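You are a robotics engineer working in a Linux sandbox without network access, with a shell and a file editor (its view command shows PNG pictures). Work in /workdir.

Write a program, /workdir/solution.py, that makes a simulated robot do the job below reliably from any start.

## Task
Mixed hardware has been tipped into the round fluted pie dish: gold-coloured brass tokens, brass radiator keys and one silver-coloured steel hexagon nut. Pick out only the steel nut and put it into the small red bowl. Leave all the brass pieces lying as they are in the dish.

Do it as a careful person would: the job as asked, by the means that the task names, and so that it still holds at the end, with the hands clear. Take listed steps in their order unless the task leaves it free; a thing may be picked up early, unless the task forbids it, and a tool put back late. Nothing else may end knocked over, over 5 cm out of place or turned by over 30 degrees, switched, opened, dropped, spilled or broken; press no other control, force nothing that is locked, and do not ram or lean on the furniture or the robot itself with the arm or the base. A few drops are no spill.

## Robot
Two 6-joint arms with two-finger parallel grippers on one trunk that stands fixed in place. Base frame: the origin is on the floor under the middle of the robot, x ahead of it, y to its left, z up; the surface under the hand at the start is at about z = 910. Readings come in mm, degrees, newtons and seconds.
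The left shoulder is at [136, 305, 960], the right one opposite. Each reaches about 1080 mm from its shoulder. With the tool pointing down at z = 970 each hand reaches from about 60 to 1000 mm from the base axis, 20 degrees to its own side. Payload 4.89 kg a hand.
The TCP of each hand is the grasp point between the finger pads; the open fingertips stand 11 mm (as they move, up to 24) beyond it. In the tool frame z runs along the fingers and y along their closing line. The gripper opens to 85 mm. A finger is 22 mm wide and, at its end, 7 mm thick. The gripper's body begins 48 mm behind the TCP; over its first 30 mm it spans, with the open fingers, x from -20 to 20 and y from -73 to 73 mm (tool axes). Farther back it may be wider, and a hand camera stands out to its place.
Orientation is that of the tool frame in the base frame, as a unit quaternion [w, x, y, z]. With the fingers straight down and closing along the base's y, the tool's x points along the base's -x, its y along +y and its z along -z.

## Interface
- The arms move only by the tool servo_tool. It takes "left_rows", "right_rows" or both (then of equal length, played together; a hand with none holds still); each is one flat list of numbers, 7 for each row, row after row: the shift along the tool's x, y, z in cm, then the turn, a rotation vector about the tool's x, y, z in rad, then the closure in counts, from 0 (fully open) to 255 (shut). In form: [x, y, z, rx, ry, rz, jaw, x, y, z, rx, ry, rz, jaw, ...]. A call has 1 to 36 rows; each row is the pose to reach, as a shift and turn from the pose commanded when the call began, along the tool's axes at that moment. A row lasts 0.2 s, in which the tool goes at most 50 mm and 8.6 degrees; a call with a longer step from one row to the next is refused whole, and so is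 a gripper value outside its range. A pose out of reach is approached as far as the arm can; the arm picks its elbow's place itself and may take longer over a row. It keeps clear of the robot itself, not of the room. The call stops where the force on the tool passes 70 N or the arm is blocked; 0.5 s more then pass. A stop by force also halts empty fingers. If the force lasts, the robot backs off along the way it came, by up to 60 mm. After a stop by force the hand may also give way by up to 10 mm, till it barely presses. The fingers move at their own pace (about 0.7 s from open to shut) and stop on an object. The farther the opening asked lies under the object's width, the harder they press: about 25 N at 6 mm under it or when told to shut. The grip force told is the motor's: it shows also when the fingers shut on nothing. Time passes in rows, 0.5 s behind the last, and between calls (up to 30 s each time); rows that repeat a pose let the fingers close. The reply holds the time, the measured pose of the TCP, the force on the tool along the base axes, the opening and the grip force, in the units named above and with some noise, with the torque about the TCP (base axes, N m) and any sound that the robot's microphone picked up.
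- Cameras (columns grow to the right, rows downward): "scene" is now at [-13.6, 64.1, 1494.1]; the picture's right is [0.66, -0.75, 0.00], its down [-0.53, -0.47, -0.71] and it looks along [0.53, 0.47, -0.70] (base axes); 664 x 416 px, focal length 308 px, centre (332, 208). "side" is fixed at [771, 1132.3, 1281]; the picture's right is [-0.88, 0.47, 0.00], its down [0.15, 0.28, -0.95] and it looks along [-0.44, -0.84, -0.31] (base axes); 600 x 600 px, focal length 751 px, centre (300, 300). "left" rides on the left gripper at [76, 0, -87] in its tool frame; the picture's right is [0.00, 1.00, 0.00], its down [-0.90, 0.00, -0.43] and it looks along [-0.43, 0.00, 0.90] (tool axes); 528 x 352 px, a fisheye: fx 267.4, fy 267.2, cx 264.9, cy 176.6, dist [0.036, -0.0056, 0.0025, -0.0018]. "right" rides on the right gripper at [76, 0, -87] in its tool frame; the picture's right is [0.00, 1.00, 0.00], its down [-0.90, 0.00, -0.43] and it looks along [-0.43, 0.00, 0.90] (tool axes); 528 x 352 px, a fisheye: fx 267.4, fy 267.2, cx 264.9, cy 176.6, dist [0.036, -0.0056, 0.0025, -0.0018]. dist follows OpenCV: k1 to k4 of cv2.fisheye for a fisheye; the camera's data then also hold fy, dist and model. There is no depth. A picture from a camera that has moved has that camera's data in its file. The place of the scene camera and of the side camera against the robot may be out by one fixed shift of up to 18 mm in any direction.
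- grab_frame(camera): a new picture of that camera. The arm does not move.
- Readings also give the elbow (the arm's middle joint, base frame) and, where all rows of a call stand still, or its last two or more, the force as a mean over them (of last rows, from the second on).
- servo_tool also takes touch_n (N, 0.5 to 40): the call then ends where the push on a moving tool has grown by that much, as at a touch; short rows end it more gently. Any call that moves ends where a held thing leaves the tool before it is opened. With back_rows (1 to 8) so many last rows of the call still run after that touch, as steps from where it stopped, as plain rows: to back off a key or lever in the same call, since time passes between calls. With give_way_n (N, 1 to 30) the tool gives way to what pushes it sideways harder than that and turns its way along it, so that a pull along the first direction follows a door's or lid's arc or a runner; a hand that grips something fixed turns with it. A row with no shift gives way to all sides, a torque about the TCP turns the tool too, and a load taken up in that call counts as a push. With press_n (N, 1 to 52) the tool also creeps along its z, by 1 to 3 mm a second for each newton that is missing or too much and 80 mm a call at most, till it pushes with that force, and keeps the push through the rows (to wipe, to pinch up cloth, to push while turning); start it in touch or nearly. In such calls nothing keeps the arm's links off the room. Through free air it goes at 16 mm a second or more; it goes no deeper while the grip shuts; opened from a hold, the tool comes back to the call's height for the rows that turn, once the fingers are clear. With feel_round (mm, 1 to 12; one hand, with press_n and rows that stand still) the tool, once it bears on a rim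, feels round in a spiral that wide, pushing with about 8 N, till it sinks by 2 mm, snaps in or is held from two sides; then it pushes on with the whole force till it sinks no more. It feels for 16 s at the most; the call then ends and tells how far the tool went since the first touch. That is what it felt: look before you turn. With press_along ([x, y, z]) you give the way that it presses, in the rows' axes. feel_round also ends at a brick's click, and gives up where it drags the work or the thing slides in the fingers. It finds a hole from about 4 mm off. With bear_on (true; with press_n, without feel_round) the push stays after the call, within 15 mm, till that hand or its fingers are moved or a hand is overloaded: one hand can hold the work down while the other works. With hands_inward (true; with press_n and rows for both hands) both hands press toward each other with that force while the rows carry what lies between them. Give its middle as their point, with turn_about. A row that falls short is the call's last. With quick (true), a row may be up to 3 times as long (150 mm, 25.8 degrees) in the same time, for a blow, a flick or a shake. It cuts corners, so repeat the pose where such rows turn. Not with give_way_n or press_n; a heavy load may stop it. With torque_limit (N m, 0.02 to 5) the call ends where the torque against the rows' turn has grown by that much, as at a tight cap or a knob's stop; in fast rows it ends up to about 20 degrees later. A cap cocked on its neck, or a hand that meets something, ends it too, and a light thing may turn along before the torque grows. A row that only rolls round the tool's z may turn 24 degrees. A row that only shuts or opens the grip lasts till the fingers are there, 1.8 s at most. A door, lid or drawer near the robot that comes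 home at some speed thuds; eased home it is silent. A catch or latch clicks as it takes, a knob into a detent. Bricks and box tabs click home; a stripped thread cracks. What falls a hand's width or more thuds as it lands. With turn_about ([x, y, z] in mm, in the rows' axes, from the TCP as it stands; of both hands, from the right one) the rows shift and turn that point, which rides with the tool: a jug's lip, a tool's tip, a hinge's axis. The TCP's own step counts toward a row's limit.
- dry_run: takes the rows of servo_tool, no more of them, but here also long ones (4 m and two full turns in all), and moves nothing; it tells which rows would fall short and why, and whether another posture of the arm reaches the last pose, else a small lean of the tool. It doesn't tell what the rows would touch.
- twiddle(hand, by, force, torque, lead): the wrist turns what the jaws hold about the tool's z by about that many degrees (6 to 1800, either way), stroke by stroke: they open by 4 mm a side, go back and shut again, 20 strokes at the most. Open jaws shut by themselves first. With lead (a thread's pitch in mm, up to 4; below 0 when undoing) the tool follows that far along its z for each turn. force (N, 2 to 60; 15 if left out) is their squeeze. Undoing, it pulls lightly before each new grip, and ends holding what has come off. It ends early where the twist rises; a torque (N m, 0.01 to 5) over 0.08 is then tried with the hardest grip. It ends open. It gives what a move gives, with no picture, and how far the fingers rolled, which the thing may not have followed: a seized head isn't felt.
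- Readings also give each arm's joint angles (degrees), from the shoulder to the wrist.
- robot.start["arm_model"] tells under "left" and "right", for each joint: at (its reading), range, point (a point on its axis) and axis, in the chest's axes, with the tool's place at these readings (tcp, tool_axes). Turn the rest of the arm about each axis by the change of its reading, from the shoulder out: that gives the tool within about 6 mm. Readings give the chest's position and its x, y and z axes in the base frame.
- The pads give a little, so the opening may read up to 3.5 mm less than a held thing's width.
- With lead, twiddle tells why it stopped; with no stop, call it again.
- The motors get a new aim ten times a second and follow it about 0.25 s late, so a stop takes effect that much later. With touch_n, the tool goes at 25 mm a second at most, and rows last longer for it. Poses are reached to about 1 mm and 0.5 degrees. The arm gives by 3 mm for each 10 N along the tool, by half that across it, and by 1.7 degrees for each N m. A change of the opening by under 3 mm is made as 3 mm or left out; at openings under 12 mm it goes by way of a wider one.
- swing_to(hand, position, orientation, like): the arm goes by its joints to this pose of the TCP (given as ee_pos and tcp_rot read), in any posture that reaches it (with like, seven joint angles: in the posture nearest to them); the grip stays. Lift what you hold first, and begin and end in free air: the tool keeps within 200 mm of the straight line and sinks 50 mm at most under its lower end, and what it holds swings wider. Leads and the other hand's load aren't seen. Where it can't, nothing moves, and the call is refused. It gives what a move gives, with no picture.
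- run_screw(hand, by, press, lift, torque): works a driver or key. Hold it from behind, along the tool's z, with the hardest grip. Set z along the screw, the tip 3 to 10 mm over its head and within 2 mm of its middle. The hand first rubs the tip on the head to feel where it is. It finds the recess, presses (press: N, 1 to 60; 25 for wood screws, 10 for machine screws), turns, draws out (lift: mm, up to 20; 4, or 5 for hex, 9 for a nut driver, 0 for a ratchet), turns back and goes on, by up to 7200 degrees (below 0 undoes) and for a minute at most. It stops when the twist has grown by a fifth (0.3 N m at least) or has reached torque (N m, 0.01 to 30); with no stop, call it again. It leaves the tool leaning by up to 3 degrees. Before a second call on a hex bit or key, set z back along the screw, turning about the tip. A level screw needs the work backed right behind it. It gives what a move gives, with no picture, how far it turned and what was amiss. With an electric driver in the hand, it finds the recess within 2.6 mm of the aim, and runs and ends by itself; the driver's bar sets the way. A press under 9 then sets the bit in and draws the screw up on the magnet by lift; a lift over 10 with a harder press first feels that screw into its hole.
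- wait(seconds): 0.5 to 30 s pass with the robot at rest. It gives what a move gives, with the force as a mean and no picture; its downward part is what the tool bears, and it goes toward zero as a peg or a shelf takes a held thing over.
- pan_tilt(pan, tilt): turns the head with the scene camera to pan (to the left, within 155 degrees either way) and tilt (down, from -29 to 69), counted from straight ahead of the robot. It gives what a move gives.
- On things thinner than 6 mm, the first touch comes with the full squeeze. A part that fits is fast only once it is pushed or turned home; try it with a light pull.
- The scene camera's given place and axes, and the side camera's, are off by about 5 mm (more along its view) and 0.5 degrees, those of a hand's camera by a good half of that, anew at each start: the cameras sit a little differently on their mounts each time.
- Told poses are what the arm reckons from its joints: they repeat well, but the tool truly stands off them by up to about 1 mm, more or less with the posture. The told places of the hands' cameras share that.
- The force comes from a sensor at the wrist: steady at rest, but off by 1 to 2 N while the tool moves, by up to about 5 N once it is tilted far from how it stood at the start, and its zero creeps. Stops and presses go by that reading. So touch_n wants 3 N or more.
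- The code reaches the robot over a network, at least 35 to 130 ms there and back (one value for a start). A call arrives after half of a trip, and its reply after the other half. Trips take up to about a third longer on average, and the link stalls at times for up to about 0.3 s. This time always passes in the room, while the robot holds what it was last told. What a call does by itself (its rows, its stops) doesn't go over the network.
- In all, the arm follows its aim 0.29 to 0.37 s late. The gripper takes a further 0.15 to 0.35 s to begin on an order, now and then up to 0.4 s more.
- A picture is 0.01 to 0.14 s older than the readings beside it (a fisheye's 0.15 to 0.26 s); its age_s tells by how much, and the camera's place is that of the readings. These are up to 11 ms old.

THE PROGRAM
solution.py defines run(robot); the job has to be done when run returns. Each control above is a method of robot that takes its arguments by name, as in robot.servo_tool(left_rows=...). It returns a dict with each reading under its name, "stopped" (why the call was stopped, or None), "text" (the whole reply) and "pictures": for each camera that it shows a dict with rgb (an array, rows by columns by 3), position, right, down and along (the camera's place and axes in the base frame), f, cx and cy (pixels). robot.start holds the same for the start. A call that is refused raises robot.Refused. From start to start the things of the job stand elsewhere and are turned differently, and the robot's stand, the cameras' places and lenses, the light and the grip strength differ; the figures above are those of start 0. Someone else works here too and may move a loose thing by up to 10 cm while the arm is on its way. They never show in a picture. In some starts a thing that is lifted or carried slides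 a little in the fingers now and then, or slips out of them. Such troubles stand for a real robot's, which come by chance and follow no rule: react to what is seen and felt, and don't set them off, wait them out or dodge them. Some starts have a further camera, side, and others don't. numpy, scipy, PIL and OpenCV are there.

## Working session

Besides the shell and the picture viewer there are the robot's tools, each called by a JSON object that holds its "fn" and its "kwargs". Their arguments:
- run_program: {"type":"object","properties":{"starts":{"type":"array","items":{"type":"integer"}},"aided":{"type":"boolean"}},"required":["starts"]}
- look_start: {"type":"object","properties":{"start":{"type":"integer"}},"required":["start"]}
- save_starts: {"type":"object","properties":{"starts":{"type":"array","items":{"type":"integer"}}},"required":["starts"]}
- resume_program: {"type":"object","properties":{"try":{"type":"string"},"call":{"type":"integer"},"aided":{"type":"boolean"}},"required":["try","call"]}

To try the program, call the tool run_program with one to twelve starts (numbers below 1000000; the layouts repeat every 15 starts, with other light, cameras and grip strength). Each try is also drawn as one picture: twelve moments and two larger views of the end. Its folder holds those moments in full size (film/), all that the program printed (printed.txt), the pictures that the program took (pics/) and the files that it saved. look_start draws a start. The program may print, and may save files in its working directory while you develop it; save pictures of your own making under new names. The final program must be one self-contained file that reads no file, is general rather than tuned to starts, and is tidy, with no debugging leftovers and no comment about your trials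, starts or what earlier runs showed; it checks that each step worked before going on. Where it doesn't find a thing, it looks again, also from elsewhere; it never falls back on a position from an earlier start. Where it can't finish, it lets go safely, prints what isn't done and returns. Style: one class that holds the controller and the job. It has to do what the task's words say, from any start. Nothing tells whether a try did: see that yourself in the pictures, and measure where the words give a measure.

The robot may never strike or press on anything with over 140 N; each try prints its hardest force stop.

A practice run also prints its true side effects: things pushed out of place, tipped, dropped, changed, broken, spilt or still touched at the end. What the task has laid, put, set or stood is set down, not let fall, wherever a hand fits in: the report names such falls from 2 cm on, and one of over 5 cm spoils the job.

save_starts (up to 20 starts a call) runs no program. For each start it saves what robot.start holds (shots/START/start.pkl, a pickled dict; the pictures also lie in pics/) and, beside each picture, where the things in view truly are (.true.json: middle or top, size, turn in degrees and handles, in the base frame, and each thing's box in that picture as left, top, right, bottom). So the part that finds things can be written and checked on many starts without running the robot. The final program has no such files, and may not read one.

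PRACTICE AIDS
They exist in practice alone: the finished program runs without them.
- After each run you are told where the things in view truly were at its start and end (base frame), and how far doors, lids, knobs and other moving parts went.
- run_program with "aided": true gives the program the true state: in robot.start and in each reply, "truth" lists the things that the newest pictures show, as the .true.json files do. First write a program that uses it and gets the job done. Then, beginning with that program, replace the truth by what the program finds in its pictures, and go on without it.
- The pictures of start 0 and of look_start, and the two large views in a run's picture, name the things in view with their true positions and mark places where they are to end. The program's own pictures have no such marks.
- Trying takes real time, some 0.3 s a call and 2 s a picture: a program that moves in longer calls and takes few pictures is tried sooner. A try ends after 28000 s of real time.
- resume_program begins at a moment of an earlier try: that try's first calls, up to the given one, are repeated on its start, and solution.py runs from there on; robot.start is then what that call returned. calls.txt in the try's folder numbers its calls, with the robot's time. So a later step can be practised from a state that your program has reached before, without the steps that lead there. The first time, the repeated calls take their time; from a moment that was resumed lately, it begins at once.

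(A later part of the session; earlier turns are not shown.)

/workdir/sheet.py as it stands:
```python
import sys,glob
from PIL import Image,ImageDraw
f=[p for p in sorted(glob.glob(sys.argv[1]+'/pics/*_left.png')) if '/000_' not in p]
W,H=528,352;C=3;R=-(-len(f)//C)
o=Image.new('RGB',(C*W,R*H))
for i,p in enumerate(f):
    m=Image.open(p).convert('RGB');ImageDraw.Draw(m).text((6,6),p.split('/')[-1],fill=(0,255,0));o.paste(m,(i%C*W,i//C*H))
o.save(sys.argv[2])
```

{"fn": "resume_program", "kwargs": {"try": "015_start306", "call": 20}}

```text
start 306: the program ran to its end; ended at 33 s after 0 calls; force stops 0; side effects: none; picture: runs/016_start306/film.png
truly, at the start (base frame, mm): hex nut middle [679.0, -85.0, 920.0], turned -45.0 degrees; dip bowl middle [928.0, 127.0, 930.0], turned 83.0 degrees; dryer token middle [633.0, -131.0, 918.0], turned -45.0 degrees; dryer token middle [615.0, -64.0, 918.0], turned -45.0 degrees; pie dish middle [679.0, -85.0, 932.0], turned -45.0 degrees; dryer token middle [700.0, -148.0, 918.0], turned -45.0 degrees; radiator key middle [664.0, -12.0, 921.0], turned 95.0 degrees; lettuce heart middle [649.0, -387.0, 933.0], turned -37.0 degrees; lettuce heart middle [596.0, -440.0, 933.0], turned -51.0 degrees; dryer token middle [725.0, -39.0, 918.0], turned -45.0 degrees; radiator key middle [752.0, -101.0, 921.0], turned -15.0 degrees; kitchen scale tare button middle [798.0, -211.0, 929.0], slid to -0.0 (shut 0.0, open 2.0)
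truly, at the end (base frame, mm): hex nut middle [683.0, -55.0, 920.0], turned -52.0 degrees; dip bowl middle [928.0, 127.0, 930.0], turned 83.0 degrees; pie dish middle [679.0, -85.0, 932.0], turned -45.0 degrees; radiator key middle [664.0, -12.0, 921.0], turned 95.0 degrees; dryer token middle [725.0, -39.0, 918.0], turned -45.0 degrees; dryer token middle [615.0, -64.0, 918.0], turned -45.0 degrees; radiator key middle [752.0, -101.0, 921.0], turned -15.0 degrees; dryer token middle [633.0, -131.0, 918.0], turned -45.0 degrees; dryer token middle [700.0, -148.0, 918.0], turned -45.0 degrees; kitchen scale tare button middle [798.0, -211.0, 929.0], slid to -0.0 (shut 0.0, open 2.0); bowl cupboard drawer middle [627.0, -206.0, 755.0], slid to 0.0 (shut 0.0, open 400.0); kitchen scale middle [898.0, -233.0, 919.0], turned -135.0 degrees; bean measure middle [979.0, -53.0, 950.0], turned -45.0 degrees; wooden spoon middle [809.0, -331.0, 916.0], turned -45.0 degrees; lettuce heart middle [649.0, -387.0, 933.0], turned -37.0 degrees; lettuce heart middle [596.0, -440.0, 933.0], turned -51.0 degrees
truly, parts that move: kitchen scale tare button slides from 0 (shut) to 2 (open) mm: -0 at the start, -0 to -0 on the way, -0 at the end; coffee mill crank turns from 0 (shut) to 360 (open) degrees: -0 at the start, -0 to -0 on the way, -0 at the end; coffee mill drawer slides from 0 (shut) to 85 (open) mm: 0 at the start, 0 to 0 on the way, 0 at the end; bowl cupboard drawer slides from 0 (shut) to 400 (open) mm: 0 at the start, 0 to 0 on the way, 0 at the end
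stopped in row 4 (left hand): the held thing left the tool; the commanded pose is now the measured one [683.9, -55.1, 987.1] 0.0
```

```bash
cd /workdir && cp final.py solution.py && md5sum solution.py core.py
```

```text
4ef70777ac887098b1f7c963d419c1b9  solution.py
4ef70777ac887098b1f7c963d419c1b9  core.py
```

{"fn": "run_program", "kwargs": {"starts": [312,313,314,315,316,317,318,319,320,321,322,323]}}

```text
start 312: the program ran to its end; ended at 33 s after 21 calls; force stops 0; side effects: none; picture: runs/017_start312/film.png
truly, at the start (base frame, mm): hex nut middle [679.0, -85.0, 920.0], turned -45.0 degrees; dip bowl middle [837.0, 177.0, 930.0], turned 86.0 degrees; radiator key middle [664.0, -12.0, 921.0], turned 95.0 degrees; dryer token middle [615.0, -64.0, 918.0], turned -45.0 degrees; dryer token middle [725.0, -39.0, 918.0], turned -45.0 degrees; dryer token middle [633.0, -131.0, 918.0], turned -45.0 degrees; pie dish middle [679.0, -85.0, 932.0], turned -45.0 degrees
truly, at the end (base frame, mm): hex nut middle [835.0, 173.0, 918.0], turned -24.0 degrees; dip bowl middle [837.0, 177.0, 930.0], turned 86.0 degrees; dryer token middle [725.0, -39.0, 918.0], turned -45.0 degrees; worktop sponge middle [1075.0, 99.0, 925.0]; radiator key middle [664.0, -12.0, 921.0], turned 95.0 degrees; bean measure middle [979.0, -53.0, 950.0], turned -45.0 degrees; coffee mill crank middle [1083.0, -49.0, 1106.0], turned to -0.0 degrees (shut 0.0, open 360.0); radiator key middle [752.0, -101.0, 921.0], turned -15.0 degrees; pie dish middle [679.0, -85.0, 932.0], turned -45.0 degrees; coffee mill drawer middle [1116.0, 15.0, 941.0], slid to 0.0 (shut 0.0, open 85.0); dryer token middle [615.0, -64.0, 918.0], turned -45.0 degrees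; hand coffee mill middle [1131.0, 0.0, 992.0], turned -135.0 degrees; glass middle [1188.0, 156.0, 955.0], turned -45.0 degrees; dryer token middle [700.0, -148.0, 918.0], turned -45.0 degrees; baking chest top drawer middle [1052.0, 219.0, 755.0], slid to 0.0 (shut 0.0, open 400.0); dryer token middle [633.0, -131.0, 918.0], turned -45.0 degrees
truly, parts that move: coffee mill crank turns from 0 (shut) to 360 (open) degrees: -0 at the start, -0 to -0 on the way, -0 at the end; coffee mill drawer slides from 0 (shut) to 85 (open) mm: 0 at the start, 0 to 0 on the way, 0 at the end; kitchen scale tare button slides from 0 (shut) to 2 (open) mm: -0 at the start, -0 to -0 on the way, -0 at the end; bowl cupboard drawer slides from 0 (shut) to 400 (open) mm: 0 at the start, 0 to 0 on the way, 0 at the end; baking chest top drawer slides from 0 (shut) to 400 (open) mm: 0 at the start, 0 to 0 on the way, 0 at the end
Done: the nut lies in the red bowl.

start 313: the program ran to its end; ended at 33 s after 21 calls; force stops 0; side effects: none; picture: runs/017_start313/film.png
truly, at the start (base frame, mm): hex nut middle [679.0, -85.0, 920.0], turned -45.0 degrees; dip bowl middle [913.0, 77.0, 930.0], turned -50.0 degrees; radiator key middle [664.0, -12.0, 921.0], turned 95.0 degrees; dryer token middle [615.0, -64.0, 918.0], turned -45.0 degrees; dryer token middle [633.0, -131.0, 918.0], turned -45.0 degrees; pie dish middle [679.0, -85.0, 932.0], turned -45.0 degrees; dryer token middle [725.0, -39.0, 918.0], turned -45.0 degrees; dryer token middle [700.0, -148.0, 918.0], turned -45.0 degrees
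truly, at the end (base frame, mm): hex nut middle [915.0, 76.0, 918.0], turned -45.0 degrees; dip bowl middle [913.0, 77.0, 930.0], turned -50.0 degrees; bean measure middle [979.0, -53.0, 950.0], turned -45.0 degrees; coffee mill crank middle [1083.0, -49.0, 1106.0], turned to -0.0 degrees (shut 0.0, open 360.0); worktop sponge middle [1075.0, 99.0, 925.0]; dryer token middle [725.0, -39.0, 918.0], turned -45.0 degrees; radiator key middle [752.0, -101.0, 921.0], turned -15.0 degrees; radiator key middle [664.0, -12.0, 921.0], turned 95.0 degrees; coffee mill drawer middle [1116.0, 15.0, 941.0], slid to 0.0 (shut 0.0, open 85.0); hand coffee mill middle [1131.0, 0.0, 992.0], turned -135.0 degrees; pie dish middle [679.0, -85.0, 932.0], turned -45.0 degrees; dryer token middle [700.0, -148.0, 918.0], turned -45.0 degrees; dryer token middle [615.0, -64.0, 918.0], turned -45.0 degrees; glass middle [1188.0, 156.0, 955.0], turned -45.0 degrees; kitchen scale tare button middle [798.0, -211.0, 929.0], slid to -0.0 (shut 0.0, open 2.0); kitchen scale middle [898.0, -233.0, 919.0], turned -135.0 degrees
truly, parts that move: coffee mill crank turns from 0 (shut) to 360 (open) degrees: -0 at the start, -0 to -0 on the way, -0 at the end; coffee mill drawer slides from 0 (shut) to 85 (open) mm: 0 at the start, 0 to 0 on the way, 0 at the end; kitchen scale tare button slides from 0 (shut) to 2 (open) mm: -0 at the start, -0 to -0 on the way, -0 at the end; bowl cupboard drawer slides from 0 (shut) to 400 (open) mm: 0 at the start, 0 to 0 on the way, 0 at the end; baking chest top drawer slides from 0 (shut) to 400 (open) mm: 0 at the start, 0 to 0 on the way, 0 at the end
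Done: the nut lies in the red bowl.

start 314: the program ran to its end; ended at 34 s after 22 calls; force stops 0; side effects: none; picture: runs/017_start314/film.png
truly, at the start (base frame, mm): hex nut middle [714.0, -49.0, 920.0], turned -45.0 degrees; dip bowl middle [826.0, 223.0, 930.0], turned -44.0 degrees; dryer token middle [668.0, -95.0, 918.0], turned -45.0 degrees; dryer token middle [651.0, -28.0, 918.0], turned -45.0 degrees; pie dish middle [714.0, -49.0, 932.0], turned -45.0 degrees; dryer token middle [735.0, -113.0, 918.0], turned -45.0 degrees; radiator key middle [699.0, 24.0, 921.0], turned 95.0 degrees; radiator key middle [787.0, -66.0, 921.0], turned -15.0 degrees; dryer token middle [760.0, -4.0, 918.0], turned -45.0 degrees; lettuce heart middle [684.0, -352.0, 933.0], turned -37.0 degrees; kitchen scale tare button middle [834.0, -176.0, 929.0], slid to -0.0 (shut 0.0, open 2.0); lettuce heart middle [631.0, -405.0, 933.0], turned -51.0 degrees; bowl cupboard drawer middle [663.0, -171.0, 755.0], slid to 0.0 (shut 0.0, open 400.0); wooden spoon middle [844.0, -296.0, 916.0], turned -45.0 degrees
truly, at the end (base frame, mm): hex nut middle [824.0, 224.0, 918.0], turned -24.0 degrees; dip bowl middle [826.0, 223.0, 930.0], turned -44.0 degrees; dryer token middle [760.0, -4.0, 918.0], turned -45.0 degrees; radiator key middle [699.0, 24.0, 921.0], turned 95.0 degrees; radiator key middle [787.0, -66.0, 921.0], turned -15.0 degrees; pie dish middle [714.0, -49.0, 932.0], turned -45.0 degrees; bean measure middle [1015.0, -18.0, 950.0], turned -45.0 degrees; worktop sponge middle [1110.0, 134.0, 925.0]; dryer token middle [651.0, -28.0, 918.0], turned -45.0 degrees; coffee mill crank middle [1118.0, -13.0, 1106.0], turned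 to -0.0 degrees (shut 0.0, open 360.0); dryer token middle [668.0, -95.0, 918.0], turned -45.0 degrees; dryer token middle [735.0, -113.0, 918.0], turned -45.0 degrees; coffee mill drawer middle [1151.0, 51.0, 941.0], slid to 0.0 (shut 0.0, open 85.0); hand coffee mill middle [1167.0, 35.0, 992.0], turned -135.0 degrees; glass middle [1223.0, 191.0, 955.0], turned -45.0 degrees; baking chest top drawer middle [1088.0, 254.0, 755.0], slid to 0.0 (shut 0.0, open 400.0)
truly, parts that move: kitchen scale tare button slides from 0 (shut) to 2 (open) mm: -0 at the start, -0 to -0 on the way, -0 at the end; bowl cupboard drawer slides from 0 (shut) to 400 (open) mm: 0 at the start, 0 to 0 on the way, 0 at the end; coffee mill crank turns from 0 (shut) to 360 (open) degrees: -0 at the start, -0 to -0 on the way, -0 at the end; baking chest top drawer slides from 0 (shut) to 400 (open) mm: 0 at the start, 0 to 0 on the way, 0 at the end; coffee mill drawer slides from 0 (shut) to 85 (open) mm: 0 at the start, 0 to 0 on the way, 0 at the end
Done: the nut lies in the red bowl.

start 315: the program ran to its end; ended at 32 s after 21 calls; force stops 0; side effects: none; picture: runs/017_start315/film.png
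truly, at the start (base frame, mm): hex nut middle [490.0, 420.0, 920.0], turned 0.0 degrees; dip bowl middle [464.0, 685.0, 930.0], turned -143.0 degrees; radiator key middle [428.0, 461.0, 921.0], turned 140.0 degrees; dryer token middle [430.0, 390.0, 918.0], turned 0.0 degrees; dryer token middle [490.0, 485.0, 918.0], turned 0.0 degrees; pie dish middle [490.0, 420.0, 932.0], turned 0.0 degrees; dryer token middle [490.0, 355.0, 918.0], turned 0.0 degrees; radiator key middle [553.0, 460.0, 921.0], turned 30.0 degrees; dryer token middle [550.0, 390.0, 918.0], turned 0.0 degrees; fridge door middle [528.0, -344.0, 1262.0], turned to 0.0 degrees (shut 0.0, open 112.0); lettuce heart middle [682.0, 110.0, 933.0], turned -6.0 degrees; lettuce heart middle [682.0, 185.0, 933.0], turned 8.0 degrees; kitchen scale tare button middle [664.0, 415.0, 929.0], slid to -0.0 (shut 0.0, open 2.0)
truly, at the end (base frame, mm): hex nut middle [466.0, 684.0, 918.0], turned 34.0 degrees; dip bowl middle [464.0, 685.0, 930.0], turned -143.0 degrees; bean measure middle [680.0, 655.0, 950.0], turned 0.0 degrees; dryer token middle [490.0, 485.0, 918.0], turned 0.0 degrees; worktop sponge middle [640.0, 830.0, 925.0]; radiator key middle [428.0, 461.0, 921.0], turned 140.0 degrees; coffee mill crank middle [750.0, 731.0, 1106.0], turned to -0.0 degrees (shut 0.0, open 360.0); radiator key middle [553.0, 460.0, 921.0], turned 30.0 degrees; pie dish middle [490.0, 420.0, 932.0], turned 0.0 degrees; coffee mill drawer middle [728.0, 800.0, 941.0], slid to 0.0 (shut 0.0, open 85.0); hand coffee mill middle [750.0, 800.0, 992.0], turned -90.0 degrees; dryer token middle [430.0, 390.0, 918.0], turned 0.0 degrees; dryer token middle [550.0, 390.0, 918.0], turned 0.0 degrees; kitchen scale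 tare button middle [664.0, 415.0, 929.0], slid to -0.0 (shut 0.0, open 2.0); dryer token middle [490.0, 355.0, 918.0], turned 0.0 degrees; glass middle [680.0, 950.0, 955.0], turned 0.0 degrees
truly, parts that move: fridge door turns from 0 (shut) to 112 (open) degrees: 0 at the start, 0 to 0 on the way, 0 at the end; kitchen scale tare button slides from 0 (shut) to 2 (open) mm: -0 at the start, -0 to -0 on the way, -0 at the end; coffee mill crank turns from 0 (shut) to 360 (open) degrees: -0 at the start, -0 to -0 on the way, -0 at the end; coffee mill drawer slides from 0 (shut) to 85 (open) mm: 0 at the start, 0 to 0 on the way, 0 at the end; bowl cupboard drawer slides from 0 (shut) to 400 (open) mm: 0 at the start, 0 to 0 on the way, 0 at the end; baking chest top drawer slides from 0 (shut) to 400 (open) mm: 0 at the start, 0 to 0 on the way, 0 at the end
Done: the nut lies in the red bowl.

start 316: the program ran to its end; ended at 35 s after 22 calls; force stops 0; side effects: none; picture: runs/017_start316/film.png
truly, at the start (base frame, mm): hex nut middle [679.0, -85.0, 920.0], turned -45.0 degrees; dip bowl middle [837.0, 37.0, 930.0], turned 138.0 degrees; dryer token middle [633.0, -131.0, 918.0], turned -45.0 degrees; dryer token middle [615.0, -64.0, 918.0], turned -45.0 degrees; pie dish middle [679.0, -85.0, 932.0], turned -45.0 degrees; dryer token middle [700.0, -148.0, 918.0], turned -45.0 degrees; radiator key middle [664.0, -12.0, 921.0], turned 95.0 degrees; lettuce heart middle [649.0, -387.0, 933.0], turned -37.0 degrees; lettuce heart middle [596.0, -440.0, 933.0], turned -51.0 degrees
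truly, at the end (base frame, mm): hex nut middle [836.0, 36.0, 918.0], turned -33.0 degrees; dip bowl middle [837.0, 37.0, 930.0], turned 138.0 degrees; dryer token middle [725.0, -39.0, 918.0], turned -45.0 degrees; radiator key middle [752.0, -101.0, 921.0], turned -15.0 degrees; radiator key middle [664.0, -12.0, 921.0], turned 95.0 degrees; bean measure middle [979.0, -53.0, 950.0], turned -45.0 degrees; pie dish middle [679.0, -85.0, 932.0], turned -45.0 degrees; coffee mill crank middle [1083.0, -49.0, 1106.0], turned to -0.0 degrees (shut 0.0, open 360.0); dryer token middle [700.0, -148.0, 918.0], turned -45.0 degrees; dryer token middle [615.0, -64.0, 918.0], turned -45.0 degrees; kitchen scale tare button middle [798.0, -211.0, 929.0], slid to -0.0 (shut 0.0, open 2.0); dryer token middle [633.0, -131.0, 918.0], turned -45.0 degrees; worktop sponge middle [1075.0, 99.0, 925.0]; kitchen scale middle [898.0, -233.0, 919.0], turned -135.0 degrees; coffee mill drawer middle [1116.0, 15.0, 941.0], slid to 0.0 (shut 0.0, open 85.0); hand coffee mill middle [1131.0, 0.0, 992.0], turned -135.0 degrees
truly, parts that move: coffee mill crank turns from 0 (shut) to 360 (open) degrees: -0 at the start, -0 to -0 on the way, -0 at the end; kitchen scale tare button slides from 0 (shut) to 2 (open) mm: -0 at the start, -0 to -0 on the way, -0 at the end; coffee mill drawer slides from 0 (shut) to 85 (open) mm: 0 at the start, 0 to 0 on the way, 0 at the end; bowl cupboard drawer slides from 0 (shut) to 400 (open) mm: 0 at the start, 0 to 0 on the way, 0 at the end
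Done: the nut lies in the red bowl.

start 317: the program ran to its end; ended at 50 s after 35 calls; force stops 0; side effects: none; picture: runs/017_start317/film.png
truly, at the start (base frame, mm): hex nut middle [644.0, -120.0, 920.0], turned -45.0 degrees; dip bowl middle [847.0, 114.0, 930.0], turned -36.0 degrees; dryer token middle [598.0, -166.0, 918.0], turned -45.0 degrees; dryer token middle [580.0, -99.0, 918.0], turned -45.0 degrees; radiator key middle [629.0, -47.0, 921.0], turned 95.0 degrees; pie dish middle [644.0, -120.0, 932.0], turned -45.0 degrees; dryer token middle [665.0, -184.0, 918.0], turned -45.0 degrees; lettuce heart middle [614.0, -422.0, 933.0], turned -37.0 degrees; dryer token middle [689.0, -74.0, 918.0], turned -45.0 degrees; lettuce heart middle [560.0, -475.0, 933.0], turned -51.0 degrees; radiator key middle [716.0, -137.0, 921.0], turned -15.0 degrees
truly, at the end (base frame, mm): hex nut middle [843.0, 114.0, 918.0], turned 3.0 degrees; dip bowl middle [847.0, 114.0, 930.0], turned -36.0 degrees; worktop sponge middle [1039.0, 64.0, 925.0]; bean measure middle [944.0, -88.0, 950.0], turned -45.0 degrees; coffee mill crank middle [1047.0, -84.0, 1106.0], turned to -0.0 degrees (shut 0.0, open 360.0); dryer token middle [689.0, -74.0, 918.0], turned -45.0 degrees; radiator key middle [629.0, -47.0, 921.0], turned 95.0 degrees; coffee mill drawer middle [1081.0, -19.0, 941.0], slid to 0.0 (shut 0.0, open 85.0); radiator key middle [716.0, -137.0, 921.0], turned -15.0 degrees; hand coffee mill middle [1096.0, -35.0, 992.0], turned -135.0 degrees; pie dish middle [644.0, -120.0, 932.0], turned -45.0 degrees; glass middle [1153.0, 121.0, 955.0], turned -45.0 degrees; dryer token middle [580.0, -99.0, 918.0], turned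 -45.0 degrees; dryer token middle [665.0, -184.0, 918.0], turned -45.0 degrees; baking chest top drawer middle [1017.0, 184.0, 755.0], slid to 0.0 (shut 0.0, open 400.0); kitchen scale tare button middle [763.0, -246.0, 929.0], slid to -0.0 (shut 0.0, open 2.0)
truly, parts that move: coffee mill crank turns from 0 (shut) to 360 (open) degrees: -0 at the start, -0 to -0 on the way, -0 at the end; coffee mill drawer slides from 0 (shut) to 85 (open) mm: 0 at the start, 0 to 0 on the way, 0 at the end; kitchen scale tare button slides from 0 (shut) to 2 (open) mm: -0 at the start, -0 to -0 on the way, -0 at the end; bowl cupboard drawer slides from 0 (shut) to 400 (open) mm: 0 at the start, 0 to 0 on the way, 0 at the end; baking chest top drawer slides from 0 (shut) to 400 (open) mm: 0 at the start, 0 to 0 on the way, 0 at the end
Done: the nut lies in the red bowl.

start 318: the program ran to its end; ended at 33 s after 22 calls; force stops 0; side effects: none; picture: runs/017_start318/film.png
truly, at the start (base frame, mm): hex nut middle [644.0, -120.0, 920.0], turned -45.0 degrees; dip bowl middle [879.0, 101.0, 930.0], turned 166.0 degrees; dryer token middle [598.0, -166.0, 918.0], turned -45.0 degrees; dryer token middle [580.0, -99.0, 918.0], turned -45.0 degrees; radiator key middle [629.0, -47.0, 921.0], turned 95.0 degrees; pie dish middle [644.0, -120.0, 932.0], turned -45.0 degrees; dryer token middle [665.0, -184.0, 918.0], turned -45.0 degrees; lettuce heart middle [614.0, -422.0, 933.0], turned -37.0 degrees; lettuce heart middle [560.0, -475.0, 933.0], turned -51.0 degrees; dryer token middle [689.0, -74.0, 918.0], turned -45.0 degrees; radiator key middle [716.0, -137.0, 921.0], turned -15.0 degrees
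truly, at the end (base frame, mm): hex nut middle [880.0, 100.0, 918.0], turned -24.0 degrees; dip bowl middle [880.0, 101.0, 930.0], turned 166.0 degrees; worktop sponge middle [1039.0, 64.0, 925.0]; bean measure middle [944.0, -88.0, 950.0], turned -45.0 degrees; coffee mill crank middle [1047.0, -84.0, 1106.0], turned to -0.0 degrees (shut 0.0, open 360.0); coffee mill drawer middle [1081.0, -19.0, 941.0], slid to 0.0 (shut 0.0, open 85.0); dryer token middle [689.0, -74.0, 918.0], turned -45.0 degrees; hand coffee mill middle [1096.0, -35.0, 992.0], turned -135.0 degrees; radiator key middle [629.0, -47.0, 921.0], turned 95.0 degrees; glass middle [1153.0, 121.0, 955.0], turned -45.0 degrees; radiator key middle [716.0, -137.0, 921.0], turned -15.0 degrees; pie dish middle [644.0, -120.0, 932.0], turned -45.0 degrees; baking chest top drawer middle [1017.0, 184.0, 755.0], slid to 0.0 (shut 0.0, open 400.0); dryer token middle [580.0, -99.0, 918.0], turned -45.0 degrees; dryer token middle [665.0, -184.0, 918.0], turned -45.0 degrees; kitchen scale tare button middle [763.0, -246.0, 929.0], slid to -0.0 (shut 0.0, open 2.0)
truly, parts that move: coffee mill crank turns from 0 (shut) to 360 (open) degrees: -0 at the start, -0 to -0 on the way, -0 at the end; coffee mill drawer slides from 0 (shut) to 85 (open) mm: 0 at the start, 0 to 0 on the way, 0 at the end; kitchen scale tare button slides from 0 (shut) to 2 (open) mm: -0 at the start, -0 to -0 on the way, -0 at the end; bowl cupboard drawer slides from 0 (shut) to 400 (open) mm: 0 at the start, 0 to 0 on the way, 0 at the end; baking chest top drawer slides from 0 (shut) to 400 (open) mm: 0 at the start, 0 to 0 on the way, 0 at the end
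Done: the nut lies in the red bowl.

start 319: the program ran to its end; ended at 38 s after 22 calls; force stops 0; side effects: none; picture: runs/017_start319/film.png
truly, at the start (base frame, mm): hex nut middle [643.0, -120.0, 920.0], turned -45.0 degrees; dip bowl middle [951.0, 243.0, 930.0], turned -123.0 degrees; dryer token middle [598.0, -166.0, 918.0], turned -45.0 degrees; dryer token middle [580.0, -99.0, 918.0], turned -45.0 degrees; pie dish middle [643.0, -120.0, 932.0], turned -45.0 degrees; dryer token middle [665.0, -184.0, 918.0], turned -45.0 degrees; radiator key middle [628.0, -47.0, 921.0], turned 95.0 degrees; radiator key middle [716.0, -137.0, 921.0], turned -15.0 degrees; dryer token middle [689.0, -74.0, 918.0], turned -45.0 degrees; lettuce heart middle [614.0, -422.0, 933.0], turned -37.0 degrees; kitchen scale tare button middle [763.0, -247.0, 929.0], slid to -0.0 (shut 0.0, open 2.0); lettuce heart middle [560.0, -476.0, 933.0], turned -51.0 degrees; wooden spoon middle [774.0, -366.0, 916.0], turned -45.0 degrees; kitchen scale middle [863.0, -269.0, 919.0], turned -135.0 degrees; bowl cupboard drawer middle [592.0, -241.0, 755.0], slid to 0.0 (shut 0.0, open 400.0)
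truly, at the end (base frame, mm): hex nut middle [949.0, 245.0, 918.0], turned -14.0 degrees; dip bowl middle [951.0, 243.0, 930.0], turned -123.0 degrees; worktop sponge middle [1039.0, 64.0, 925.0]; glass middle [1153.0, 120.0, 955.0], turned -45.0 degrees; coffee mill drawer middle [1081.0, -20.0, 941.0], slid to 0.0 (shut 0.0, open 85.0); baking chest top drawer middle [1017.0, 184.0, 755.0], slid to 0.0 (shut 0.0, open 400.0); coffee mill crank middle [1047.0, -84.0, 1106.0], turned to -0.0 degrees (shut 0.0, open 360.0); dryer token middle [580.0, -99.0, 918.0], turned -45.0 degrees; hand coffee mill middle [1096.0, -35.0, 992.0], turned -135.0 degrees; bean measure middle [944.0, -88.0, 950.0], turned -45.0 degrees; dryer token middle [598.0, -166.0, 918.0], turned -45.0 degrees; radiator key middle [628.0, -47.0, 921.0], turned 95.0 degrees; pie dish middle [643.0, -120.0, 932.0], turned -45.0 degrees; dryer token middle [665.0, -184.0, 918.0], turned -45.0 degrees; dryer token middle [689.0, -74.0, 918.0], turned -45.0 degrees
truly, parts that move: kitchen scale tare button slides from 0 (shut) to 2 (open) mm: -0 at the start, -0 to -0 on the way, -0 at the end; bowl cupboard drawer slides from 0 (shut) to 400 (open) mm: 0 at the start, 0 to 0 on the way, 0 at the end; coffee mill crank turns from 0 (shut) to 360 (open) degrees: -0 at the start, -0 to -0 on the way, -0 at the end; coffee mill drawer slides from 0 (shut) to 85 (open) mm: 0 at the start, 0 to 0 on the way, 0 at the end; baking chest top drawer slides from 0 (shut) to 400 (open) mm: 0 at the start, 0 to 0 on the way, 0 at the end
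Done: the nut lies in the red bowl.

start 320: the program ran to its end; ended at 32 s after 21 calls; force stops 0; side effects: none; picture: runs/017_start320/film.png
truly, at the start (base frame, mm): hex nut middle [679.0, -85.0, 920.0], turned -45.0 degrees; dip bowl middle [842.0, 52.0, 930.0], turned -143.0 degrees; dryer token middle [633.0, -131.0, 918.0], turned -45.0 degrees; dryer token middle [615.0, -63.0, 918.0], turned -45.0 degrees; pie dish middle [679.0, -85.0, 932.0], turned -45.0 degrees; lettuce heart middle [596.0, -440.0, 933.0], turned -51.0 degrees; dryer token middle [700.0, -148.0, 918.0], turned -45.0 degrees; radiator key middle [664.0, -11.0, 921.0], turned 95.0 degrees; lettuce heart middle [649.0, -387.0, 933.0], turned -37.0 degrees
truly, at the end (base frame, mm): hex nut middle [841.0, 52.0, 918.0], turned -49.0 degrees; dip bowl middle [842.0, 52.0, 930.0], turned -143.0 degrees; dryer token middle [725.0, -39.0, 918.0], turned -45.0 degrees; bean measure middle [979.0, -53.0, 950.0], turned -45.0 degrees; radiator key middle [664.0, -11.0, 921.0], turned 95.0 degrees; radiator key middle [752.0, -101.0, 921.0], turned -15.0 degrees; pie dish middle [679.0, -85.0, 932.0], turned -45.0 degrees; coffee mill crank middle [1083.0, -48.0, 1106.0], turned to -0.0 degrees (shut 0.0, open 360.0); dryer token middle [615.0, -63.0, 918.0], turned -45.0 degrees; dryer token middle [700.0, -148.0, 918.0], turned -45.0 degrees; worktop sponge middle [1075.0, 99.0, 925.0]; kitchen scale tare button middle [798.0, -211.0, 929.0], slid to -0.0 (shut 0.0, open 2.0); dryer token middle [633.0, -131.0, 918.0], turned -45.0 degrees; coffee mill drawer middle [1116.0, 16.0, 941.0], slid to 0.0 (shut 0.0, open 85.0); hand coffee mill middle [1131.0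, 0.0, 992.0], turned -135.0 degrees; kitchen scale middle [898.0, -233.0, 919.0], turned -135.0 degrees
truly, parts that move: coffee mill crank turns from 0 (shut) to 360 (open) degrees: -0 at the start, -0 to -0 on the way, -0 at the end; coffee mill drawer slides from 0 (shut) to 85 (open) mm: 0 at the start, 0 to 0 on the way, 0 at the end; kitchen scale tare button slides from 0 (shut) to 2 (open) mm: -0 at the start, -0 to -0 on the way, -0 at the end; bowl cupboard drawer slides from 0 (shut) to 400 (open) mm: 0 at the start, 0 to 0 on the way, 0 at the end
Done: the nut lies in the red bowl.

start 321: the program ran to its end; ended at 33 s after 21 calls; force stops 0; side effects: none; picture: runs/017_start321/film.png
truly, at the start (base frame, mm): hex nut middle [679.0, -85.0, 920.0], turned -45.0 degrees; dip bowl middle [928.0, 127.0, 930.0], turned 83.0 degrees; radiator key middle [664.0, -12.0, 921.0], turned 95.0 degrees; dryer token middle [615.0, -64.0, 918.0], turned -45.0 degrees; dryer token middle [633.0, -131.0, 918.0], turned -45.0 degrees; dryer token middle [725.0, -39.0, 918.0], turned -45.0 degrees; pie dish middle [679.0, -85.0, 932.0], turned -45.0 degrees
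truly, at the end (base frame, mm): hex nut middle [928.0, 124.0, 918.0], turned -44.0 degrees; dip bowl middle [928.0, 127.0, 930.0], turned 83.0 degrees; worktop sponge middle [1075.0, 99.0, 925.0]; bean measure middle [979.0, -53.0, 950.0], turned -45.0 degrees; coffee mill crank middle [1083.0, -49.0, 1106.0], turned to -0.0 degrees (shut 0.0, open 360.0); coffee mill drawer middle [1116.0, 15.0, 941.0], slid to 0.0 (shut 0.0, open 85.0); dryer token middle [725.0, -39.0, 918.0], turned -45.0 degrees; hand coffee mill middle [1131.0, 0.0, 992.0], turned -135.0 degrees; radiator key middle [664.0, -12.0, 921.0], turned 95.0 degrees; radiator key middle [752.0, -101.0, 921.0], turned -15.0 degrees; glass middle [1188.0, 156.0, 955.0], turned -45.0 degrees; pie dish middle [679.0, -85.0, 932.0], turned -45.0 degrees; baking chest top drawer middle [1052.0, 219.0, 755.0], slid to 0.0 (shut 0.0, open 400.0); dryer token middle [615.0, -64.0, 918.0], turned -45.0 degrees; dryer token middle [700.0, -148.0, 918.0], turned -45.0 degrees; kitchen scale tare button middle [798.0, -211.0, 929.0], slid to -0.0 (shut 0.0, open 2.0)
truly, parts that move: coffee mill crank turns from 0 (shut) to 360 (open) degrees: -0 at the start, -0 to -0 on the way, -0 at the end; coffee mill drawer slides from 0 (shut) to 85 (open) mm: 0 at the start, 0 to 0 on the way, 0 at the end; kitchen scale tare button slides from 0 (shut) to 2 (open) mm: -0 at the start, -0 to -0 on the way, -0 at the end; bowl cupboard drawer slides from 0 (shut) to 400 (open) mm: 0 at the start, 0 to 0 on the way, 0 at the end; baking chest top drawer slides from 0 (shut) to 400 (open) mm: 0 at the start, 0 to 0 on the way, 0 at the end
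Done: the nut lies in the red bowl.

start 322: the program ran to its end; ended at 35 s after 22 calls; force stops 0; side effects: none; picture: runs/017_start322/film.png
truly, at the start (base frame, mm): hex nut middle [679.0, -85.0, 920.0], turned -45.0 degrees; dip bowl middle [955.0, 198.0, 930.0], turned -11.0 degrees; dryer token middle [633.0, -131.0, 918.0], turned -45.0 degrees; dryer token middle [615.0, -64.0, 918.0], turned -45.0 degrees; pie dish middle [679.0, -85.0, 932.0], turned -45.0 degrees; radiator key middle [664.0, -12.0, 921.0], turned 95.0 degrees; dryer token middle [700.0, -148.0, 918.0], turned -45.0 degrees; dryer token middle [725.0, -39.0, 918.0], turned -45.0 degrees; radiator key middle [752.0, -101.0, 921.0], turned -15.0 degrees; lettuce heart middle [649.0, -387.0, 933.0], turned -37.0 degrees; lettuce heart middle [596.0, -440.0, 933.0], turned -51.0 degrees
truly, at the end (base frame, mm): hex nut middle [954.0, 198.0, 918.0], turned -21.0 degrees; dip bowl middle [955.0, 198.0, 930.0], turned -11.0 degrees; worktop sponge middle [1075.0, 99.0, 925.0]; bean measure middle [979.0, -53.0, 950.0], turned -45.0 degrees; coffee mill crank middle [1083.0, -49.0, 1106.0], turned to -0.0 degrees (shut 0.0, open 360.0); glass middle [1188.0, 156.0, 955.0], turned -45.0 degrees; coffee mill drawer middle [1116.0, 15.0, 941.0], slid to 0.0 (shut 0.0, open 85.0); hand coffee mill middle [1131.0, 0.0, 992.0], turned -135.0 degrees; dryer token middle [725.0, -39.0, 918.0], turned -45.0 degrees; baking chest top drawer middle [1052.0, 219.0, 755.0], slid to 0.0 (shut 0.0, open 400.0); radiator key middle [664.0, -12.0, 921.0], turned 95.0 degrees; radiator key middle [752.0, -101.0, 921.0], turned -15.0 degrees; pie dish middle [679.0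, -85.0, 932.0], turned -45.0 degrees; dryer token middle [615.0, -64.0, 918.0], turned -45.0 degrees; dryer token middle [633.0, -131.0, 918.0], turned -45.0 degrees; dryer token middle [700.0, -148.0, 918.0], turned -45.0 degrees
truly, parts that move: coffee mill crank turns from 0 (shut) to 360 (open) degrees: -0 at the start, -0 to -0 on the way, -0 at the end; coffee mill drawer slides from 0 (shut) to 85 (open) mm: 0 at the start, 0 to 0 on the way, 0 at the end; baking chest top drawer slides from 0 (shut) to 400 (open) mm: 0 at the start, 0 to 0 on the way, 0 at the end; kitchen scale tare button slides from 0 (shut) to 2 (open) mm: -0 at the start, -0 to -0 on the way, -0 at the end; bowl cupboard drawer slides from 0 (shut) to 400 (open) mm: 0 at the start, 0 to 0 on the way, 0 at the end
Done: the nut lies in the red bowl.

start 323: the program ran to its end; ended at 32 s after 21 calls; force stops 0; side effects: none; picture: runs/017_start323/film.png
truly, at the start (base frame, mm): hex nut middle [714.0, -49.0, 920.0], turned -45.0 degrees; dip bowl middle [913.0, 90.0, 930.0], turned -125.0 degrees; radiator key middle [699.0, 24.0, 921.0], turned 95.0 degrees; dryer token middle [651.0, -28.0, 918.0], turned -45.0 degrees; dryer token middle [760.0, -3.0, 918.0], turned -45.0 degrees; pie dish middle [714.0, -49.0, 932.0], turned -45.0 degrees
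truly, at the end (base frame, mm): hex nut middle [912.0, 91.0, 918.0], turned -45.0 degrees; dip bowl middle [913.0, 90.0, 930.0], turned -125.0 degrees; bean measure middle [1015.0, -17.0, 950.0], turned -45.0 degrees; dryer token middle [760.0, -3.0, 918.0], turned -45.0 degrees; radiator key middle [787.0, -66.0, 921.0], turned -15.0 degrees; radiator key middle [699.0, 24.0, 921.0], turned 95.0 degrees; coffee mill crank middle [1118.0, -13.0, 1106.0], turned to -0.0 degrees (shut 0.0, open 360.0); pie dish middle [714.0, -49.0, 932.0], turned -45.0 degrees; worktop sponge middle [1110.0, 135.0, 925.0]; dryer token middle [735.0, -113.0, 918.0], turned -45.0 degrees; dryer token middle [651.0, -28.0, 918.0], turned -45.0 degrees; coffee mill drawer middle [1151.0, 51.0, 941.0], slid to 0.0 (shut 0.0, open 85.0); hand coffee mill middle [1167.0, 36.0, 992.0], turned -135.0 degrees; kitchen scale tare button middle [834.0, -176.0, 929.0], slid to -0.0 (shut 0.0, open 2.0); dryer token middle [668.0, -95.0, 918.0], turned -45.0 degrees; kitchen scale middle [933.0, -198.0, 919.0], turned -135.0 degrees
truly, parts that move: coffee mill crank turns from 0 (shut) to 360 (open) degrees: -0 at the start, -0 to -0 on the way, -0 at the end; kitchen scale tare button slides from 0 (shut) to 2 (open) mm: -0 at the start, -0 to -0 on the way, -0 at the end; coffee mill drawer slides from 0 (shut) to 85 (open) mm: 0 at the start, 0 to 0 on the way, 0 at the end; bowl cupboard drawer slides from 0 (shut) to 400 (open) mm: 0 at the start, 0 to 0 on the way, 0 at the end
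Done: the nut lies in the red bowl.
```

```bash
cd /workdir && cat runs/017_start317/calls.txt | tr '\n' ';'; echo; python sheet.py runs/017_start317 view_a.png && python -c "
from PIL import Image
m=Image.open('view_a.png');m.resize((m.width*2//3,m.height*2//3),Image.LANCZOS).save('view_a.png')
m=Image.open('runs/017_start317/film.png');m.thumbnail((1300,1300));m.save('view_b.png')"; md5sum solution.py runs/015_start300/solution.py runs/017_start317/solution.py
```

```text
1 2.9 s servo_tool;2 5.8 s servo_tool;3 5.8 s grab_frame;4 8.3 s servo_tool;5 8.4 s grab_frame;6 10.6 s servo_tool;7 12.1 s servo_tool;8 12.1 s grab_frame;9 16.8 s servo_tool;10 16.8 s grab_frame;11 17.9 s servo_tool;12 19.4 s servo_tool;13 20.9 s servo_tool;14 22.4 s servo_tool;15 23.9 s servo_tool;16 23.9 s grab_frame;17 25.5 s servo_tool;18 25.5 s grab_frame;19 27.4 s servo_tool;20 28.9 s servo_tool;21 29.0 s grab_frame;22 33.6 s servo_tool;23 33.6 s grab_frame;24 34.8 s servo_tool;25 36.2 s servo_tool;26 37.7 s servo_tool;27 37.8 s grab_frame;28 41.5 s servo_tool;29 41.5 s grab_frame;30 45.9 s servo_tool;31 46.0 s grab_frame;32 47.5 s servo_tool;33 49.0 s servo_tool;34 50.4 s servo_tool;35 50.5 s grab_frame;
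4ef70777ac887098b1f7c963d419c1b9  solution.py
4ef70777ac887098b1f7c963d419c1b9  runs/015_start300/solution.py
4ef70777ac887098b1f7c963d419c1b9  runs/017_start317/solution.py
```

View /workdir/view_a.png

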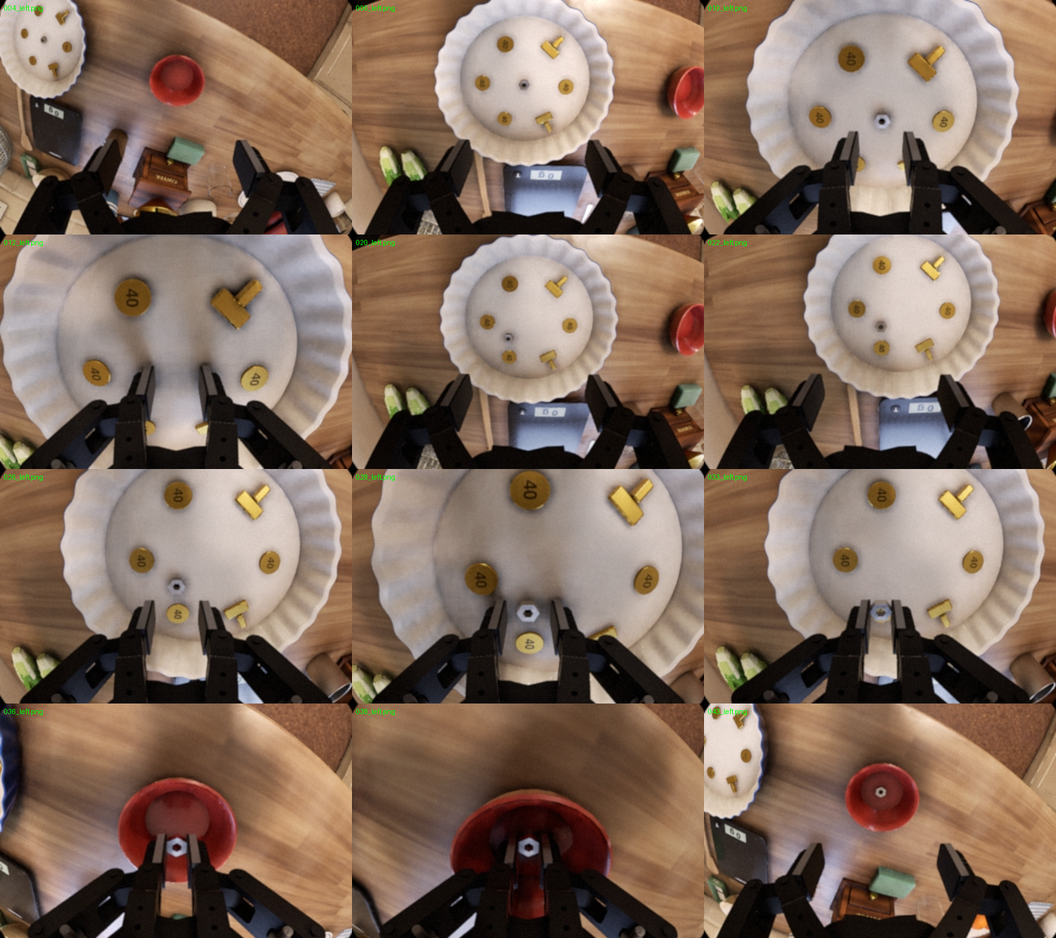

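View /workdir/view_b.png

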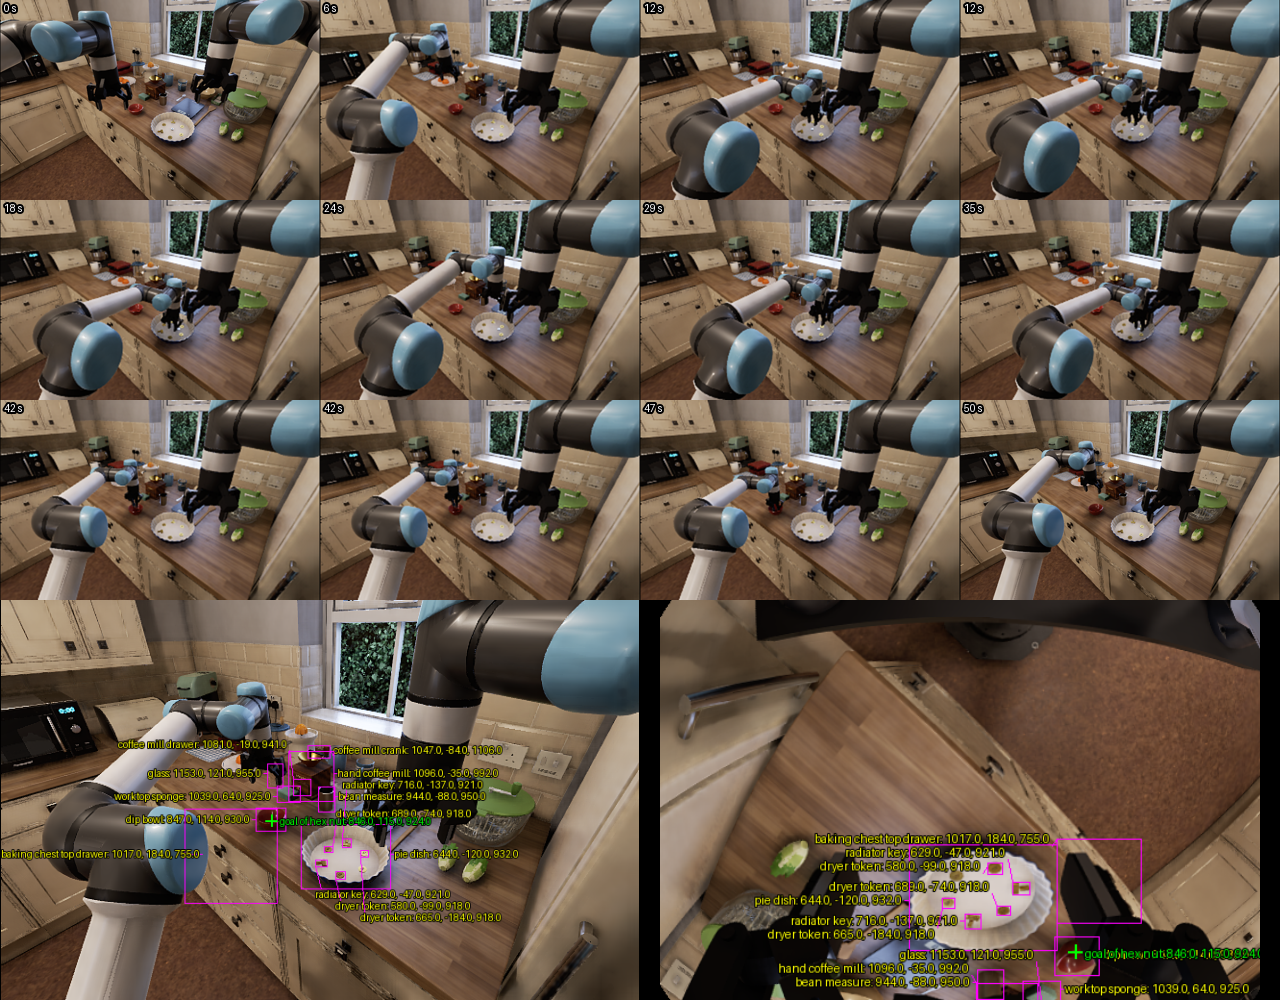

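```bash
cd /workdir && md5sum solution.py && python -m py_compile solution.py && echo compiles && grep -n -E "truth|open\(|pickle|imwrite|\.save\(|^class |^def " solution.py
```

```text
4ef70777ac887098b1f7c963d419c1b9  solution.py
compiles
40:class NutPicker:
723:def run(robot):
```

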